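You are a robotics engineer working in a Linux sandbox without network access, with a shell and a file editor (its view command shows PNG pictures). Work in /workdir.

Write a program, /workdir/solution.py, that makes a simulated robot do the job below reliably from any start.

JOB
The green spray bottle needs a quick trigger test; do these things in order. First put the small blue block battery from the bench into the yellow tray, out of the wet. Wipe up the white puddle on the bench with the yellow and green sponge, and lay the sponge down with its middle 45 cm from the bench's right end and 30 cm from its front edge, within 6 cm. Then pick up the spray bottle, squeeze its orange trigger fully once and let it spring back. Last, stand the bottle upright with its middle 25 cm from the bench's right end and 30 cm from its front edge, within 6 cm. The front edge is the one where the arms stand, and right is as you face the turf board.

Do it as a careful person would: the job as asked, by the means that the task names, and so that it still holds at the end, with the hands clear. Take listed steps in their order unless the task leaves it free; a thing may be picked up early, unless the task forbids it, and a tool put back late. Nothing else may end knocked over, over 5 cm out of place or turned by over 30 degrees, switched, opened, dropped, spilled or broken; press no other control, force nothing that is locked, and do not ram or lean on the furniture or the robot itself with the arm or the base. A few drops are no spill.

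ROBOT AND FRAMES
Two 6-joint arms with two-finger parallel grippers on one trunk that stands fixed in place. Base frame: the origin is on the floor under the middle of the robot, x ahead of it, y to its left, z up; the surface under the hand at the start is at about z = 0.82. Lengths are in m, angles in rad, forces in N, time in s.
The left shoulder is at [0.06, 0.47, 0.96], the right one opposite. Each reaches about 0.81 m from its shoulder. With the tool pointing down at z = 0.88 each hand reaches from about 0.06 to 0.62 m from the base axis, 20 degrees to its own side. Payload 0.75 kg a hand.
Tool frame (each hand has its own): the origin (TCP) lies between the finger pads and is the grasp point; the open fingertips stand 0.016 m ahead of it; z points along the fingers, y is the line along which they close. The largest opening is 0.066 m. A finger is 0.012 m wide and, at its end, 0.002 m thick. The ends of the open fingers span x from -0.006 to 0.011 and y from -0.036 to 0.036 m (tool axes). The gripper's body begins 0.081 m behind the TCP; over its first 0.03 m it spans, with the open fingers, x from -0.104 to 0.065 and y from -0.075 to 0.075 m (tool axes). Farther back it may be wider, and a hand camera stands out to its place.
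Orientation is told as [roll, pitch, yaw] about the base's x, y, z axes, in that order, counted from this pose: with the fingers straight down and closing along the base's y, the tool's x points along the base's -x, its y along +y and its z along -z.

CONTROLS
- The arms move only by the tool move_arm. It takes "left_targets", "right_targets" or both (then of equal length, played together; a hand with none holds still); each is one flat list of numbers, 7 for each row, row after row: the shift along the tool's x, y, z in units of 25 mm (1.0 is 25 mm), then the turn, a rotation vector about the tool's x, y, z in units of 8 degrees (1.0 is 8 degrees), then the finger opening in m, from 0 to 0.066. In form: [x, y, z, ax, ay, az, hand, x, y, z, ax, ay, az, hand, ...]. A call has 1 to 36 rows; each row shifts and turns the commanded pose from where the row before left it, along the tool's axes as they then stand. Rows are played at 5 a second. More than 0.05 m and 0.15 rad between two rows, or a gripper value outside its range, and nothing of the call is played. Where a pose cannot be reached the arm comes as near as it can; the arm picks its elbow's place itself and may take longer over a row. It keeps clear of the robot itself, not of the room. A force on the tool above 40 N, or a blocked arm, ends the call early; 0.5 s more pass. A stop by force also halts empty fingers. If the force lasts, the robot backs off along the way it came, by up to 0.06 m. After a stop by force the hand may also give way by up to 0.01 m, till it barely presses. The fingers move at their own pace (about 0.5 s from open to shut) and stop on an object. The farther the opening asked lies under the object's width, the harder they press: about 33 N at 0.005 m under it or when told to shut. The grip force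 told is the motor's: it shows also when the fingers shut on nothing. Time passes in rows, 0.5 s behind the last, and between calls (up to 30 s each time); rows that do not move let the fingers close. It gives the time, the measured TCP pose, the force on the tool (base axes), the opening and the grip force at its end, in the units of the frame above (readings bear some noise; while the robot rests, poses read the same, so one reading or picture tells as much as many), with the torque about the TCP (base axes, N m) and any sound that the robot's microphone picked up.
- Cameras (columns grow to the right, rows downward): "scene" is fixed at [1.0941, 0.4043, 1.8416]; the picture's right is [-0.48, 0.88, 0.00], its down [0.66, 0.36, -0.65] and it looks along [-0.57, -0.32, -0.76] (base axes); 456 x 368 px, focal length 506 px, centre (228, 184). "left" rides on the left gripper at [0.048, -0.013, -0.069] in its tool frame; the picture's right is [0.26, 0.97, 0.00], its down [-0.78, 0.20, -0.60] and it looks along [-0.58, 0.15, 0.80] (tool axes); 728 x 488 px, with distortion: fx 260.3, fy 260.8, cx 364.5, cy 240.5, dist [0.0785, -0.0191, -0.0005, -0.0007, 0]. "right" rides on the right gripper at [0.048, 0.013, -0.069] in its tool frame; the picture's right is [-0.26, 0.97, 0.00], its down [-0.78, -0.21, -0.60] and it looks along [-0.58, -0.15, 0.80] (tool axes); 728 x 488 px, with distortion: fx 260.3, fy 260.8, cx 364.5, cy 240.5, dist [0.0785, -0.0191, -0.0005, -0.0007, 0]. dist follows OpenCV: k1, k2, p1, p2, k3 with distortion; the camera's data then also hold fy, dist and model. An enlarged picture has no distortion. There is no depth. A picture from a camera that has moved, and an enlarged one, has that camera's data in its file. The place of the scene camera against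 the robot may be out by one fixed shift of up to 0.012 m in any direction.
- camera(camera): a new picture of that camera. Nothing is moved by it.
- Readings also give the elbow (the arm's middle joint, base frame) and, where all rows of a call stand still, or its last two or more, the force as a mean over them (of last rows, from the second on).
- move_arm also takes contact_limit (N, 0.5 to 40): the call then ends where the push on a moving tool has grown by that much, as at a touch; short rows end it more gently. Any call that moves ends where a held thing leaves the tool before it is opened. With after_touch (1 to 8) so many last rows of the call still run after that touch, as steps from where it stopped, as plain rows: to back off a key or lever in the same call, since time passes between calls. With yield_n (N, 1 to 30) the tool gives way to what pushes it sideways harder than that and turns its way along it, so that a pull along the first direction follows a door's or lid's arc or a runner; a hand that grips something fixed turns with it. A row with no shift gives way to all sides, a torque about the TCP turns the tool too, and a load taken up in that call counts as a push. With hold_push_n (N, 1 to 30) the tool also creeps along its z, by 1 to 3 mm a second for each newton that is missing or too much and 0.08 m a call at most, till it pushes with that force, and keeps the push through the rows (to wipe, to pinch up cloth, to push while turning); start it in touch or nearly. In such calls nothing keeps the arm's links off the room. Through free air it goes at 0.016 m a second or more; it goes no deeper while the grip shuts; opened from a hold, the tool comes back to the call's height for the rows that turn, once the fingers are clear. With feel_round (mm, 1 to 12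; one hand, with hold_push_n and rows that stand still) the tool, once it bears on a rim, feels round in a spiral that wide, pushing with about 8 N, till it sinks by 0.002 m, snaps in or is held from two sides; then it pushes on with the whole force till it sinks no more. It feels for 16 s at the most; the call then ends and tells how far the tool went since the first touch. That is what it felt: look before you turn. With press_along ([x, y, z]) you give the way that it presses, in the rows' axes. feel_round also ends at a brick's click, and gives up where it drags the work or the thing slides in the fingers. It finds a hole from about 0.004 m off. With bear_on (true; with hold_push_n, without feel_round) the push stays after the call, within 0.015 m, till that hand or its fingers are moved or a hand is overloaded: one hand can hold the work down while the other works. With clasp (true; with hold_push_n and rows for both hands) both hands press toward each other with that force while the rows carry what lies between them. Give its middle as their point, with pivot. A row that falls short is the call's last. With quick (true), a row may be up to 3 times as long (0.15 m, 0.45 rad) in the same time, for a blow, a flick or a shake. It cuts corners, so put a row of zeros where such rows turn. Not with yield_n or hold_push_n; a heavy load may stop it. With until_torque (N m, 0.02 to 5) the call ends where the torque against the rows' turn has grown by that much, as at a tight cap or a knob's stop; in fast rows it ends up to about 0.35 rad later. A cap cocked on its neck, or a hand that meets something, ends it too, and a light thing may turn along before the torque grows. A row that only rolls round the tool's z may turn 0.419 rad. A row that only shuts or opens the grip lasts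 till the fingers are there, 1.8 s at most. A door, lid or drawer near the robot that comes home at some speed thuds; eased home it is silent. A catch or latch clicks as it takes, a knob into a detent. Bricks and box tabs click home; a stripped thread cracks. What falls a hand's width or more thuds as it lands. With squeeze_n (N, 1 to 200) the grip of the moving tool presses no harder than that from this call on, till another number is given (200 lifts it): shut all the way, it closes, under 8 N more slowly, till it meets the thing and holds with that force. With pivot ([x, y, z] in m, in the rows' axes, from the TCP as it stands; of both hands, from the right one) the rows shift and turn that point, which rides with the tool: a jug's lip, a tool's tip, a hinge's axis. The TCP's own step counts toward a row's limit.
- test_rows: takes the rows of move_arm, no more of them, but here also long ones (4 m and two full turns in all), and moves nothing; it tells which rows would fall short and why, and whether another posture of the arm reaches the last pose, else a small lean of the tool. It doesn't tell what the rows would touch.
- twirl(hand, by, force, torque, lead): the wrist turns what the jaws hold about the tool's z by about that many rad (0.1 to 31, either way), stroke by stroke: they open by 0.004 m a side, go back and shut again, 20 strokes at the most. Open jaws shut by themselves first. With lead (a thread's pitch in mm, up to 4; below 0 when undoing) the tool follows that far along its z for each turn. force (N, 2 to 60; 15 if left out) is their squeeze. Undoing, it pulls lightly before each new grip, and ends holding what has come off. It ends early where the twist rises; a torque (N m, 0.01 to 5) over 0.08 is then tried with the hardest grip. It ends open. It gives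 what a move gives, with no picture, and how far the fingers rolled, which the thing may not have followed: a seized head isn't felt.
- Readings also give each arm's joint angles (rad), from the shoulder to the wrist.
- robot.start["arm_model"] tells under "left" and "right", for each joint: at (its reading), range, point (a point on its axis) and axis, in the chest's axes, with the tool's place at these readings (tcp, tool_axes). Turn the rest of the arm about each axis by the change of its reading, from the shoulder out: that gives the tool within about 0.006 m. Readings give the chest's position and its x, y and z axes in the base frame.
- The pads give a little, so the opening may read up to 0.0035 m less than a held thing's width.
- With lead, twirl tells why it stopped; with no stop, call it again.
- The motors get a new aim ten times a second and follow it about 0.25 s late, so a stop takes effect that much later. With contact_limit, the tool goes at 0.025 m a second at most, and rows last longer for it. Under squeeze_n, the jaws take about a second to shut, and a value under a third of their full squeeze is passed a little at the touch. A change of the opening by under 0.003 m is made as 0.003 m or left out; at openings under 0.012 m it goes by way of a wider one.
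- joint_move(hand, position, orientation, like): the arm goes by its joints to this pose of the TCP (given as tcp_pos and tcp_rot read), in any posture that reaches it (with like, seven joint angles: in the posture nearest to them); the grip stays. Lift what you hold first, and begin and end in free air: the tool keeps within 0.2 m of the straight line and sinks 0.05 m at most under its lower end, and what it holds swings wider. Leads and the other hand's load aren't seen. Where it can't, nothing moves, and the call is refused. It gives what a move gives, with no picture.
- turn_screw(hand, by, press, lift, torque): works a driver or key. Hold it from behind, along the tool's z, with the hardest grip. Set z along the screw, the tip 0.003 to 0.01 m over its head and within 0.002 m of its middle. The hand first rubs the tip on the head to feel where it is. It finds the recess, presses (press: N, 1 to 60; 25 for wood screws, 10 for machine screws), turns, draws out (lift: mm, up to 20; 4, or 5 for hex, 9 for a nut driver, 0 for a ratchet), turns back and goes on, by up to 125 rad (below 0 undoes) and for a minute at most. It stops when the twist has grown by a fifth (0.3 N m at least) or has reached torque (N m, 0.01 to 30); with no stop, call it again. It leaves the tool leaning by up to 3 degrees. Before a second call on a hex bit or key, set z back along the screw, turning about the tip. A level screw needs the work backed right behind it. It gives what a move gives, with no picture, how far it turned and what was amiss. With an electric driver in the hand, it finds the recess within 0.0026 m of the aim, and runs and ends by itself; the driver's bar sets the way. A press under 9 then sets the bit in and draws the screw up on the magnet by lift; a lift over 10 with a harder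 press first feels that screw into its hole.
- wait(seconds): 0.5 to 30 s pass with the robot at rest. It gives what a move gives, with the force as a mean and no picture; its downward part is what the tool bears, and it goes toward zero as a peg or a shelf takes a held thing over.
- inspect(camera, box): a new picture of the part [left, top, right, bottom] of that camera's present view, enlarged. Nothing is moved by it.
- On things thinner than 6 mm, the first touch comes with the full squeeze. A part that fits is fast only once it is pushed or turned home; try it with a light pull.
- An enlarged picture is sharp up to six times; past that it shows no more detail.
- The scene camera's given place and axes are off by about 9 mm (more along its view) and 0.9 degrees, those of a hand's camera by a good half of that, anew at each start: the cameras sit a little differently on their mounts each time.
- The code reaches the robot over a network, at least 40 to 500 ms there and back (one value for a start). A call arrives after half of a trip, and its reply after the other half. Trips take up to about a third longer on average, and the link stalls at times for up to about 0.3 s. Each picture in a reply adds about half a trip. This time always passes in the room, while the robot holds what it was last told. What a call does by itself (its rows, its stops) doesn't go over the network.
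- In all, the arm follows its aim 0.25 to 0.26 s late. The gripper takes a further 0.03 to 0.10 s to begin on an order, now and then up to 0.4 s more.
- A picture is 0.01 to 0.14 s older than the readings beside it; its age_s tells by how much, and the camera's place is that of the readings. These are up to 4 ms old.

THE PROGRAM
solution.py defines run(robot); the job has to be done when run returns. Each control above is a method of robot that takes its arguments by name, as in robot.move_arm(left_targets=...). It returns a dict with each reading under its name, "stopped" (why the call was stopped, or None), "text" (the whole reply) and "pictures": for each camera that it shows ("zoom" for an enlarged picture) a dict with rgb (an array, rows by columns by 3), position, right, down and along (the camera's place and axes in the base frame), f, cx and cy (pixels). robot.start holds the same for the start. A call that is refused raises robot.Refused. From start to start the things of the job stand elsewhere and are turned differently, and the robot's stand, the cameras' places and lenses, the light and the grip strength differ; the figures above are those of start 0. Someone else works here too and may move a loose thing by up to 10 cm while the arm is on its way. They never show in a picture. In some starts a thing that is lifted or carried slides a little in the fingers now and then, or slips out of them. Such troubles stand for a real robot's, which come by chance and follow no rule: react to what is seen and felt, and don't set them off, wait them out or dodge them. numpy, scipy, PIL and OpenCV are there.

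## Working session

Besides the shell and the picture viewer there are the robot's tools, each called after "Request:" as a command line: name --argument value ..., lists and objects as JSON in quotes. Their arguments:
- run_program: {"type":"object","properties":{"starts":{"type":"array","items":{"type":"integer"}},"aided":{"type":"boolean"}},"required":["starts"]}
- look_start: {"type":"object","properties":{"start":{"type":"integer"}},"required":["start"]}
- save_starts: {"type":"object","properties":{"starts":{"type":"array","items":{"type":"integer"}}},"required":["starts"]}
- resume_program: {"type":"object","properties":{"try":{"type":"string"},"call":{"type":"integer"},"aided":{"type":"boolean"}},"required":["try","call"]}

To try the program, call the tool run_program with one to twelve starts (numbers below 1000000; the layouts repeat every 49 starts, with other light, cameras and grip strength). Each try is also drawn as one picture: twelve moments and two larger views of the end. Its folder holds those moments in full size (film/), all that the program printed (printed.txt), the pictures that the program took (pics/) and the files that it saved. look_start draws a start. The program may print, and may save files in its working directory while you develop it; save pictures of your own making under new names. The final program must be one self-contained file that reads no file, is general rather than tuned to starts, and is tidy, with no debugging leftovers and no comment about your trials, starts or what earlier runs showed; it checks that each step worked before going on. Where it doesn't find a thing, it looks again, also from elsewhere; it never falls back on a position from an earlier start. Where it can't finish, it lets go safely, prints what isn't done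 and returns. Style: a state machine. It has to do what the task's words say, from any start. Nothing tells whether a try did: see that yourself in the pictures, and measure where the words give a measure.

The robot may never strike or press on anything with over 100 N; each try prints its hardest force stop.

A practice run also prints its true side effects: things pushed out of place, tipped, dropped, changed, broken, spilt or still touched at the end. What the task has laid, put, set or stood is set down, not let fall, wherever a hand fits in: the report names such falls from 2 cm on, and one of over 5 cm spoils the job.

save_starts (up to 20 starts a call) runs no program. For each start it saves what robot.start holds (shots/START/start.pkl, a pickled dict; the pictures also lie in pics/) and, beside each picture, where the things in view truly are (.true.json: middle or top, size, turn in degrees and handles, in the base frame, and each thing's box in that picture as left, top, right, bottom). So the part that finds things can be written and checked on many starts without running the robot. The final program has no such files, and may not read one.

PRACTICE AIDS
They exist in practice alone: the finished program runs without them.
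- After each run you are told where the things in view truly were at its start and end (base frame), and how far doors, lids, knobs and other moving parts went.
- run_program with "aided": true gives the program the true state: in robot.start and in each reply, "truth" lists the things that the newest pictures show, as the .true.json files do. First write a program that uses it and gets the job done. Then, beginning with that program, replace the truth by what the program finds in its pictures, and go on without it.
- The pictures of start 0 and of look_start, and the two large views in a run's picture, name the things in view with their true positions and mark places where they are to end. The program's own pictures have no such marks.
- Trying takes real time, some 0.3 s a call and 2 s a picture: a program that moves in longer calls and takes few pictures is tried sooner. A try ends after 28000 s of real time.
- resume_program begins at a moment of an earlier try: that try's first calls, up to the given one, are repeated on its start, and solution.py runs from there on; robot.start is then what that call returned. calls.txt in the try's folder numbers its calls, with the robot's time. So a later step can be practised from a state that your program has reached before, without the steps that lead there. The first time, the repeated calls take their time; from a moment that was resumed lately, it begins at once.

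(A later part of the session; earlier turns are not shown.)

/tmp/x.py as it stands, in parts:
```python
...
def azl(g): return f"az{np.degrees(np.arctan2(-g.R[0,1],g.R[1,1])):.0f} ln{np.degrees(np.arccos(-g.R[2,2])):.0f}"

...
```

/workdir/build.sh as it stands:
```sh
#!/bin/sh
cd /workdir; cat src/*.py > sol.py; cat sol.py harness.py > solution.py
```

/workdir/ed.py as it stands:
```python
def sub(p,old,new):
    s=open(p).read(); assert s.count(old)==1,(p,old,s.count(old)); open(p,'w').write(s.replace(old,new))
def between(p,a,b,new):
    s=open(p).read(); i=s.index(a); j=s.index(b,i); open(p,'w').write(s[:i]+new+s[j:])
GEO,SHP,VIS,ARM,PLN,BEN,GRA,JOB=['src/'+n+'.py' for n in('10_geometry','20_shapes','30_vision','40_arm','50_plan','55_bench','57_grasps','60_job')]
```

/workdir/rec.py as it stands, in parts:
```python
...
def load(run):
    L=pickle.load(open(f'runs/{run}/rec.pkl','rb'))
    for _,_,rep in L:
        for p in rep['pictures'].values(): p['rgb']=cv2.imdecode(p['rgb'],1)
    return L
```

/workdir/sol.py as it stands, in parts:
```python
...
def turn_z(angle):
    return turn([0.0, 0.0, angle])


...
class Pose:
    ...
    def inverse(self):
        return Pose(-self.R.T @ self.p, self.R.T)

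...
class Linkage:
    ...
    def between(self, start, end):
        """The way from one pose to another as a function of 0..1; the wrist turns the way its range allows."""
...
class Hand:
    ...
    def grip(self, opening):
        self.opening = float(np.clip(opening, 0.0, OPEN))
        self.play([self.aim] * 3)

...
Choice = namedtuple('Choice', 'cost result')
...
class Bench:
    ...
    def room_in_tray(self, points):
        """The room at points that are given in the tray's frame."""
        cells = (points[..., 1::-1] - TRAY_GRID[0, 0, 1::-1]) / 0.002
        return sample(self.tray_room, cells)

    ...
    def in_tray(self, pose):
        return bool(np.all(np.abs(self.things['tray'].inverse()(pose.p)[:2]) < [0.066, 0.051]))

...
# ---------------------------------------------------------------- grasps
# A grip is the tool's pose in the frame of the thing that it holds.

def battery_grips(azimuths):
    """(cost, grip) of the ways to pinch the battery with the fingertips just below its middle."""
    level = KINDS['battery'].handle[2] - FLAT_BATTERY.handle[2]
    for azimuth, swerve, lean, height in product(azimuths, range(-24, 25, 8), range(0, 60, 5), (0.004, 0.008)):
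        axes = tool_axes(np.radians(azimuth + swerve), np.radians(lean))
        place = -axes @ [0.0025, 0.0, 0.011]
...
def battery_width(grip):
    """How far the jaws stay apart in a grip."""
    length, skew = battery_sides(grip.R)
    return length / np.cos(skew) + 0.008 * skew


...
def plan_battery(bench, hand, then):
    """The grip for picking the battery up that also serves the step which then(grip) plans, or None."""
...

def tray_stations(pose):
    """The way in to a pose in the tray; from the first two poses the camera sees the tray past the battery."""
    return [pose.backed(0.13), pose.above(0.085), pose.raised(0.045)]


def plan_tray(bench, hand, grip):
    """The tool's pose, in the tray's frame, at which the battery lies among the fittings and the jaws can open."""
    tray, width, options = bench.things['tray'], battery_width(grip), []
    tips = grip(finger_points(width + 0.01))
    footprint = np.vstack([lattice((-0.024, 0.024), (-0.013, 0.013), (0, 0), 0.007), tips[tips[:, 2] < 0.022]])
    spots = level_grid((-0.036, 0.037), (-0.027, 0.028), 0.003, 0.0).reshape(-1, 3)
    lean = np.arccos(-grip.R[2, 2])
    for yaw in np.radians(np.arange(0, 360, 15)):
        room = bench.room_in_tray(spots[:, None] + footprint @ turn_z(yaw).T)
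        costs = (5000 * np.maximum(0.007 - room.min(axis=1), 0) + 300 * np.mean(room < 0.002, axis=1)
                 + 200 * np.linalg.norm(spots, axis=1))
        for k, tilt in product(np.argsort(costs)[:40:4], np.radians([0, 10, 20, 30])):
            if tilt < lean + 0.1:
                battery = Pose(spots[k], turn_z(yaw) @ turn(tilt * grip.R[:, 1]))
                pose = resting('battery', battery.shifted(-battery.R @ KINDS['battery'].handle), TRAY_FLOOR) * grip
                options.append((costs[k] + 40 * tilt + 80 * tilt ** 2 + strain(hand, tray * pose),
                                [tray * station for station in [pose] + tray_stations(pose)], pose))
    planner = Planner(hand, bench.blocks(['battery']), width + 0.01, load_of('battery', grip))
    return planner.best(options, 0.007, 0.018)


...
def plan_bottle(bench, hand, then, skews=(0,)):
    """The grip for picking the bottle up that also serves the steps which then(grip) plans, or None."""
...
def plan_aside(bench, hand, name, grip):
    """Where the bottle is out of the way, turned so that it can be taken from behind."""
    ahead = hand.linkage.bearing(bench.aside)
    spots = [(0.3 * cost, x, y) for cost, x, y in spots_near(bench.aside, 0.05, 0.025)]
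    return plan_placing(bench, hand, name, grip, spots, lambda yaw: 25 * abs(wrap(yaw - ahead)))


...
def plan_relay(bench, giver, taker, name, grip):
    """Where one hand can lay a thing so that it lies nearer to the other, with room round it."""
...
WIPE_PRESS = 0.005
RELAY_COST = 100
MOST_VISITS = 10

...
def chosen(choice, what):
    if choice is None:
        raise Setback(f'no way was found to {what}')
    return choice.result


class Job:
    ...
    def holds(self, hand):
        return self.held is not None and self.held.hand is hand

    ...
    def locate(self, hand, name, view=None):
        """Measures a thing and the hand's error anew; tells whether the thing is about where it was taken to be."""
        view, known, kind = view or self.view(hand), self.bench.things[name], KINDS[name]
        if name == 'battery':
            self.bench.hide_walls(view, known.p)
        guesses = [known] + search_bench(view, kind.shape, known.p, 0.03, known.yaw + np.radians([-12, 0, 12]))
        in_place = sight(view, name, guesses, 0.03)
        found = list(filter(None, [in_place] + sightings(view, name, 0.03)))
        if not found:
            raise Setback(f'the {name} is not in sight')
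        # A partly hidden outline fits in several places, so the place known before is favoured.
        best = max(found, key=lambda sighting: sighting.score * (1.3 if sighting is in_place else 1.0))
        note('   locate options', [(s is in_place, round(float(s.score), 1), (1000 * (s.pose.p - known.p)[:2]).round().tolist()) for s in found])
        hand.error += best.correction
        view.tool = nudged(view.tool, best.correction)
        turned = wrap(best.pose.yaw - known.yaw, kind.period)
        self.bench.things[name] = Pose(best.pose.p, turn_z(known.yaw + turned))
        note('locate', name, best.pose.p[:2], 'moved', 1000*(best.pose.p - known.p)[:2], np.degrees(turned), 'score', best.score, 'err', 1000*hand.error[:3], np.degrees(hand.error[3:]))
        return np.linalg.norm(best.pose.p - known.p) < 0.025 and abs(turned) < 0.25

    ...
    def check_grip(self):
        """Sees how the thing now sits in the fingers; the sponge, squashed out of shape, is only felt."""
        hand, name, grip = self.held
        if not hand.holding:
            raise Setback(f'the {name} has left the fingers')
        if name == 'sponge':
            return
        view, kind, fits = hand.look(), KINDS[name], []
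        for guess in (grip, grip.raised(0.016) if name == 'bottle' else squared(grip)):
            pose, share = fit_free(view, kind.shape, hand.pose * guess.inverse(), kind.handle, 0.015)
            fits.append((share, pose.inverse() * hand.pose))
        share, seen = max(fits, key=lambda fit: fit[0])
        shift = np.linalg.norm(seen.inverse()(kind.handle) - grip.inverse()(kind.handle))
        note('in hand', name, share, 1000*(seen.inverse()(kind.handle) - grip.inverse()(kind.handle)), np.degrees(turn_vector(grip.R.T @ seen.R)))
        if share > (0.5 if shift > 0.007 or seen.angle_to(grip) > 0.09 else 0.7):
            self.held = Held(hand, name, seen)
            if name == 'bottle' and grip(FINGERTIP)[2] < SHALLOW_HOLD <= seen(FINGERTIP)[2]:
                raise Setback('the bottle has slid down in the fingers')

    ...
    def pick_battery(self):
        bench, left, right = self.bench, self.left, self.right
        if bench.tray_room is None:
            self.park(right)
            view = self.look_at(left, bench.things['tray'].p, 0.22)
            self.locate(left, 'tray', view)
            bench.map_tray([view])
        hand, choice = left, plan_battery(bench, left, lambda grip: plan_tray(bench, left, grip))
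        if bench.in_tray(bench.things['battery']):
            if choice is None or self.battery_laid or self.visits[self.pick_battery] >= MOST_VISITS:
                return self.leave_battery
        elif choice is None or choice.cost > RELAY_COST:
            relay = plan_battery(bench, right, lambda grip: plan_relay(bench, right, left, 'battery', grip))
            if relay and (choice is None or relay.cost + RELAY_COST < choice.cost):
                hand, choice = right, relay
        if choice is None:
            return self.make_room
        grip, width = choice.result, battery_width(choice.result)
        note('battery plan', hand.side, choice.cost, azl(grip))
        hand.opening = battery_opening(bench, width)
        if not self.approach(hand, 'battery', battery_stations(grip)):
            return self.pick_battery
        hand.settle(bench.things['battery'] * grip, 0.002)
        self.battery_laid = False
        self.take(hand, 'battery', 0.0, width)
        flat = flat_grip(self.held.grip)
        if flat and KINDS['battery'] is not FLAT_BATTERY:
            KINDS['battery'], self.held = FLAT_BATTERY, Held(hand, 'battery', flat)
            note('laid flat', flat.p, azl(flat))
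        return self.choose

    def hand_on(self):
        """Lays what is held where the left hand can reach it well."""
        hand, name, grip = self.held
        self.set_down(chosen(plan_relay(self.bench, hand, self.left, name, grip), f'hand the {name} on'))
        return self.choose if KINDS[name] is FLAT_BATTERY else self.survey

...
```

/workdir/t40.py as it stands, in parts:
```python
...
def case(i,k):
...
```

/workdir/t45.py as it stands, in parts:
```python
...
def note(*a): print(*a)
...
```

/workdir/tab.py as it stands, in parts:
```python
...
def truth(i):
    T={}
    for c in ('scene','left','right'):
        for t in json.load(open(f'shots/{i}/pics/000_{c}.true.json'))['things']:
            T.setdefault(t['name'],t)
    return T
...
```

```bash
cd /workdir && rm -rf old/src_042 && cp -r src old/src_042 && python3 - <<'E'
from ed import *
sub(GRA,'''def tray_stations(pose):''','''def tray_stations(pose):''')
sub(GRA,'''    lean = np.arccos(-grip.R[2, 2])
    for yaw in np.radians(np.arange(0, 360, 15)):
        room = bench.room_in_tray(spots[:, None] + footprint @ turn_z(yaw).T)
        costs = (5000 * np.maximum(0.007 - room.min(axis=1), 0) + 300 * np.mean(room < 0.002, axis=1)
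                 + 200 * np.linalg.norm(spots, axis=1))
''','''    lean = np.arccos(-grip.R[2, 2])
    # Jaws that open from the battery's ends push the fittings aside, so it is better gripped anew by its sides.
    by_ends = RELAY_COST * (width > 0.04)
    for yaw in np.radians(np.arange(0, 360, 15)):
        room = bench.room_in_tray(spots[:, None] + footprint @ turn_z(yaw).T)
        costs = (5000 * np.maximum(0.007 - room.min(axis=1), 0) + 300 * np.mean(room < 0.002, axis=1)
                 + 200 * np.linalg.norm(spots, axis=1) + by_ends)
''')
sub(GRA,'''# A grip is the tool's pose in the frame of the thing that it holds.

''','''# A grip is the tool's pose in the frame of the thing that it holds.

# What it costs to lay the battery down on the bench and take it up once more.
RELAY_COST = 100


''')
sub(JOB,'''RELAY_COST = 100
''','''MOST_RELAYS = 2
''')
between(JOB,'''        hand, choice = left, plan_battery(bench, left, lambda grip: plan_tray(bench, left, grip))''','''        if choice is None:
            return self.make_room
        grip, width''','''        hand, following, choice = left, self.stow_battery, plan_battery(bench, left, partial(plan_tray, bench, left))
        if bench.in_tray(bench.things['battery']):
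            if choice is None or self.battery_laid or self.visits[self.pick_battery] >= MOST_VISITS:
                return self.leave_battery
        elif choice is None or choice.cost > RELAY_COST and self.visits[self.hand_on] < MOST_RELAYS:
            for giver in (right, left):
                relay = plan_battery(bench, giver, partial(plan_relay, bench, giver, left, 'battery'))
                if relay and (choice is None or relay.cost + RELAY_COST < choice.cost):
                    hand, following, choice = giver, self.hand_on, Choice(relay.cost + RELAY_COST, relay.result)
''')
sub(JOB,'''            note('laid flat', flat.p, azl(flat))
        return self.choose
''','''            note('laid flat', flat.p, azl(flat))
        return following
''')
sub(JOB,'''        if name == 'battery':
            return self.stow_battery if self.holds(self.left) else self.hand_on
        if name == 'sponge':
            return self.lay_sponge''','''        if name == 'sponge':
            return self.lay_sponge''')
sub(JOB,"note('battery plan', hand.side, choice.cost, azl(grip))","note('battery plan', hand.side, following.__name__, choice.cost, azl(grip))")
sub(JOB,'''"""Lays what is held where the left hand can reach it well."""''','''"""Lays the battery where the left hand can take it well by its sides."""''')
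E
cat > t51.py <<'E'
from t40 import *
import sol
ROOM=pickle.load(open('v/stow_040_start233.pkl','rb'))['room']
def real_room(b,i):
    T=truth(i); votes=0
    for n,(sx,sy) in {'barbed tee':(1,-1),'barbed elbow':(-1,-1),'barbed joiner':(-1,1),'barbed end stop':(1,1)}.items():
        if n in T: q=b.things['tray'].inverse()(T[n]['centre']); votes+=np.sign(q[0])*sx+np.sign(q[1])*sy
    b.tray_room=ROOM if votes>=0 else np.ascontiguousarray(ROOM[::-1,::-1])
def story(b,L,R):
    o=[];T=b.things; asided=False; n=0
    for k in range(7):
        t=time.time()
        h,f,c=L,'stow',plan_battery(b,L,partial(plan_tray,b,L))
        if c is None or c.cost>RELAY_COST and n<MOST_RELAYS:
            for g in (R,L):
                r=plan_battery(b,g,partial(plan_relay,b,g,L,'battery'))
                if r and (c is None or r.cost+RELAY_COST<c.cost): h,f,c=g,'relay',Choice(r.cost+RELAY_COST,r.result)
        if c is None:
            if asided: return o+['FAIL']
            c=plan_bottle(b,R,lambda g:plan_aside(b,R,'bottle',g),range(-24,25,8))
            if not c: return o+['ASIDE-NONE']
            T['bottle']=plan_aside(b,R,'bottle',c.result).result; asided=True; o.append('aside'); continue
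        ends=battery_width(c.result)>.04
        o.append(f'{h.side[0].upper()}{"e" if ends else "s"}{c.cost:.0f}/{azl(c.result)} t{time.time()-t:.0f}')
        if f=='stow': return o
        r=plan_relay(b,h,L,'battery',c.result)
        d=np.linalg.norm(r.result.p-T['battery'].p); T['battery']=r.result; n+=1; o.append(f'->{r.result.p[:2].round(2)} y{np.degrees(r.result.yaw):.0f} d{d:.2f}')
    return o+['FAIL-LOOP']
def one(a):
    b,L,R=case(*a); real_room(b,a[0]); p=b.things['battery']
    return a,p.p[:2].round(2),round(np.degrees(p.yaw)),story(b,L,R)
if __name__=='__main__':
    A=eval(sys.argv[1]) if len(sys.argv)>1 else [(i,k) for i in range(49) if i!=30 for k in (0,2)]
    rest=[]
    with Pool(2) as p:
        for r in p.imap(one,A):
            if len(r[-1])>1 or r[-1][0][1]!='s': print(*r[:3],' '.join(r[3]),flush=True)
            else: rest.append(r[-1][0].split()[0])
    print(len(A),' '.join(rest))
E
cat src/*.py > sol.py; time python3 t51.py 2>&1 | tail -60
```

```text
(1, 0) [0.57 0.21] 97 Le229/az-66/45 t1 ->[0.4  0.12] y-45 d0.19 Ls11/az-0/15 t2
(1, 2) [0.6  0.18] 97 Le154/az-90/30 t2 ->[0.52 0.15] y120 d0.09 Ls11/az180/15 t2
(3, 0) [0.65 0.14] -111 Le150/az90/40 t1 ->[0.55 0.15] y-60 d0.10 Ls15/az-0/25 t3
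(3, 2) [0.58 0.16] -111 Le148/az90/35 t2 ->[0.52 0.15] y-60 d0.06 Ls12/az-0/25 t4
(10, 0) [ 0.58 -0.04] -159 Rs147/az180/40 t4 ->[0.34 0.12] y-90 d0.29 Ls18/az-0/25 t10
(12, 2) [ 0.58 -0.06] 101 Re170/az-82/40 t3 ->[0.47 0.03] y165 d0.14 Ls12/az180/20 t2
(13, 0) [ 0.59 -0.06] 142 aside Re158/az-98/40 t1 ->[0.46 0.03] y135 d0.16 Ls12/az180/15 t2
(14, 0) [ 0.66 -0.1 ] -2 Re265/az66/50 t1 ->[0.46 0.03] y-45 d0.23 Ls6/az-0/20 t1
(14, 2) [ 0.62 -0.06] -2 Re242/az66/50 t1 ->[0.46 0.03] y-45 d0.18 Ls6/az-0/20 t1
(17, 0) [ 0.52 -0.09] 71 Re158/az-82/25 t8 ->[0.46 0.  ] y120 d0.11 Ls20/az180/25 t2
(17, 2) [ 0.59 -0.12] 71 Re185/az-82/40 t1 ->[0.46 0.  ] y120 d0.18 Ls20/az180/25 t2
(20, 0) [ 0.59 -0.06] -112 Rs177/az164/40 t3 ->[0.34 0.12] y-105 d0.31 Ls22/az-0/25 t4
(20, 2) [0.62 0.02] -112 Le214/az82/50 t3 ->[0.37 0.15] y-60 d0.28 Ls19/az-0/25 t4
(29, 0) [ 0.54 -0.05] 51 Le204/az-98/50 t2 ->[0.34 0.15] y120 d0.28 Ls9/az180/20 t2
(29, 2) [0.56 0.02] 51 Le165/az-90/35 t1 ->[0.34 0.15] y120 d0.25 Ls8/az180/15 t2
(32, 0) [0.64 0.08] 67 Le176/az-90/45 t2 ->[0.55 0.15] y120 d0.11 Ls17/az180/20 t1
(32, 2) [0.6  0.09] 67 Le150/az-90/40 t1 ->[0.55 0.15] y120 d0.07 Ls17/az180/20 t2
(35, 0) [ 0.62 -0.13] -29 Re222/az106/50 t1 ->[0.48 0.03] y-45 d0.21 Ls27/az-0/25 t3
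(35, 2) [ 0.65 -0.2 ] -29 Re184/az82/40 t1 ->[0.51 0.03] y-45 d0.27 Ls19/az-0/30 t1
(36, 0) [0.51 0.02] 53 Le142/az-90/30 t1 ->[0.5  0.12] y120 d0.10 Ls14/az180/20 t1
(37, 0) [ 0.66 -0.1 ] 0 Re277/az66/50 t1 ->[0.46 0.03] y-45 d0.24 Ls11/az-0/15 t2
(37, 2) [ 0.62 -0.15] 0 Rs190/az24/35 t1 ->[0.46 0.03] y15 d0.24 Ls31/az-8/25 t1
(40, 0) [0.63 0.12] 49 Le166/az-90/40 t3 ->[0.46 0.03] y90 d0.20 Ls17/az180/25 t1
(40, 2) [0.64 0.07] 49 Le188/az-90/45 t3 ->[0.46 0.03] y90 d0.18 Ls18/az180/25 t1
(42, 0) [ 0.54 -0.04] 84 Le221/az-114/45 t3 ->[0.41 0.  ] y120 d0.13 Ls18/az180/15 t2
(42, 2) [ 0.53 -0.11] 84 aside Re143/az-90/35 t1 ->[0.44 0.  ] y135 d0.14 Ls24/az180/20 t1
(48, 0) [0.62 0.23] 84 Le149/az-90/35 t1 ->[0.52 0.15] y120 d0.13 Ls10/az180/15 t1
(48, 2) [0.64 0.29] 84 Le155/az-90/25 t2 ->[0.52 0.15] y120 d0.18 Ls9/az180/15 t2
96 Ls86/az-8/45 Ls46/az-0/35 Ls31/az-0/25 Ls79/az16/30 Ls15/az180/25 Ls31/az180/35 Ls107/az-16/45 Ls62/az-8/40 Ls88/az-0/45 Ls31/az-0/30 Ls138/az-172/45 Ls77/az-172/45 Ls19/az180/15 Ls23/az180/10 Ls21/az-0/15 Ls20/az-0/15 Ls113/az156/45 Ls58/az8/30 Ls91/az16/35 Ls102/az-156/40 Ls107/az180/45 Ls25/az180/25 Ls96/az-156/30 Ls46/az180/30 Ls24/az180/30 Ls92/az-16/40 Ls50/az-8/35 Ls45/az-0/35 Ls84/az-8/45 Ls22/az180/30 Ls35/az180/30 Ls29/az-0/30 Ls82/az-8/45 Ls78/az-16/40 Ls86/az-16/40 Ls133/az180/50 Ls51/az180/40 Ls73/az-164/30 Ls83/az180/45 Ls57/az180/35 Ls113/az164/45 Ls126/az-164/40 Ls58/az-172/35 Ls43/az8/35 Ls20/az-0/25 Ls130/az24/45 Ls210/az24/55 Ls39/az180/35 Ls142/az172/45 Ls91/az24/40 Ls24/az-0/25 Ls57/az-164/30 Ls52/az-0/40 Ls114/az-16/45 Ls145/az-24/45 Ls122/az-24/45 Ls76/az8/40 Ls33/az-0/35 Ls43/az8/35 Ls15/az-0/25 Ls122/az-24/40 Ls153/az-24/45 Ls48/az-172/30 Ls24/az180/25 Ls33/az180/30 Ls22/az180/30 Ls131/az180/35 Ls47/az180/30
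real	2m10.178s
user	4m7.144s
sys	0m1.230s
```

```bash
cd /workdir && ./build.sh && python3 -m py_compile solution.py && echo ok
```

```text
ok
```

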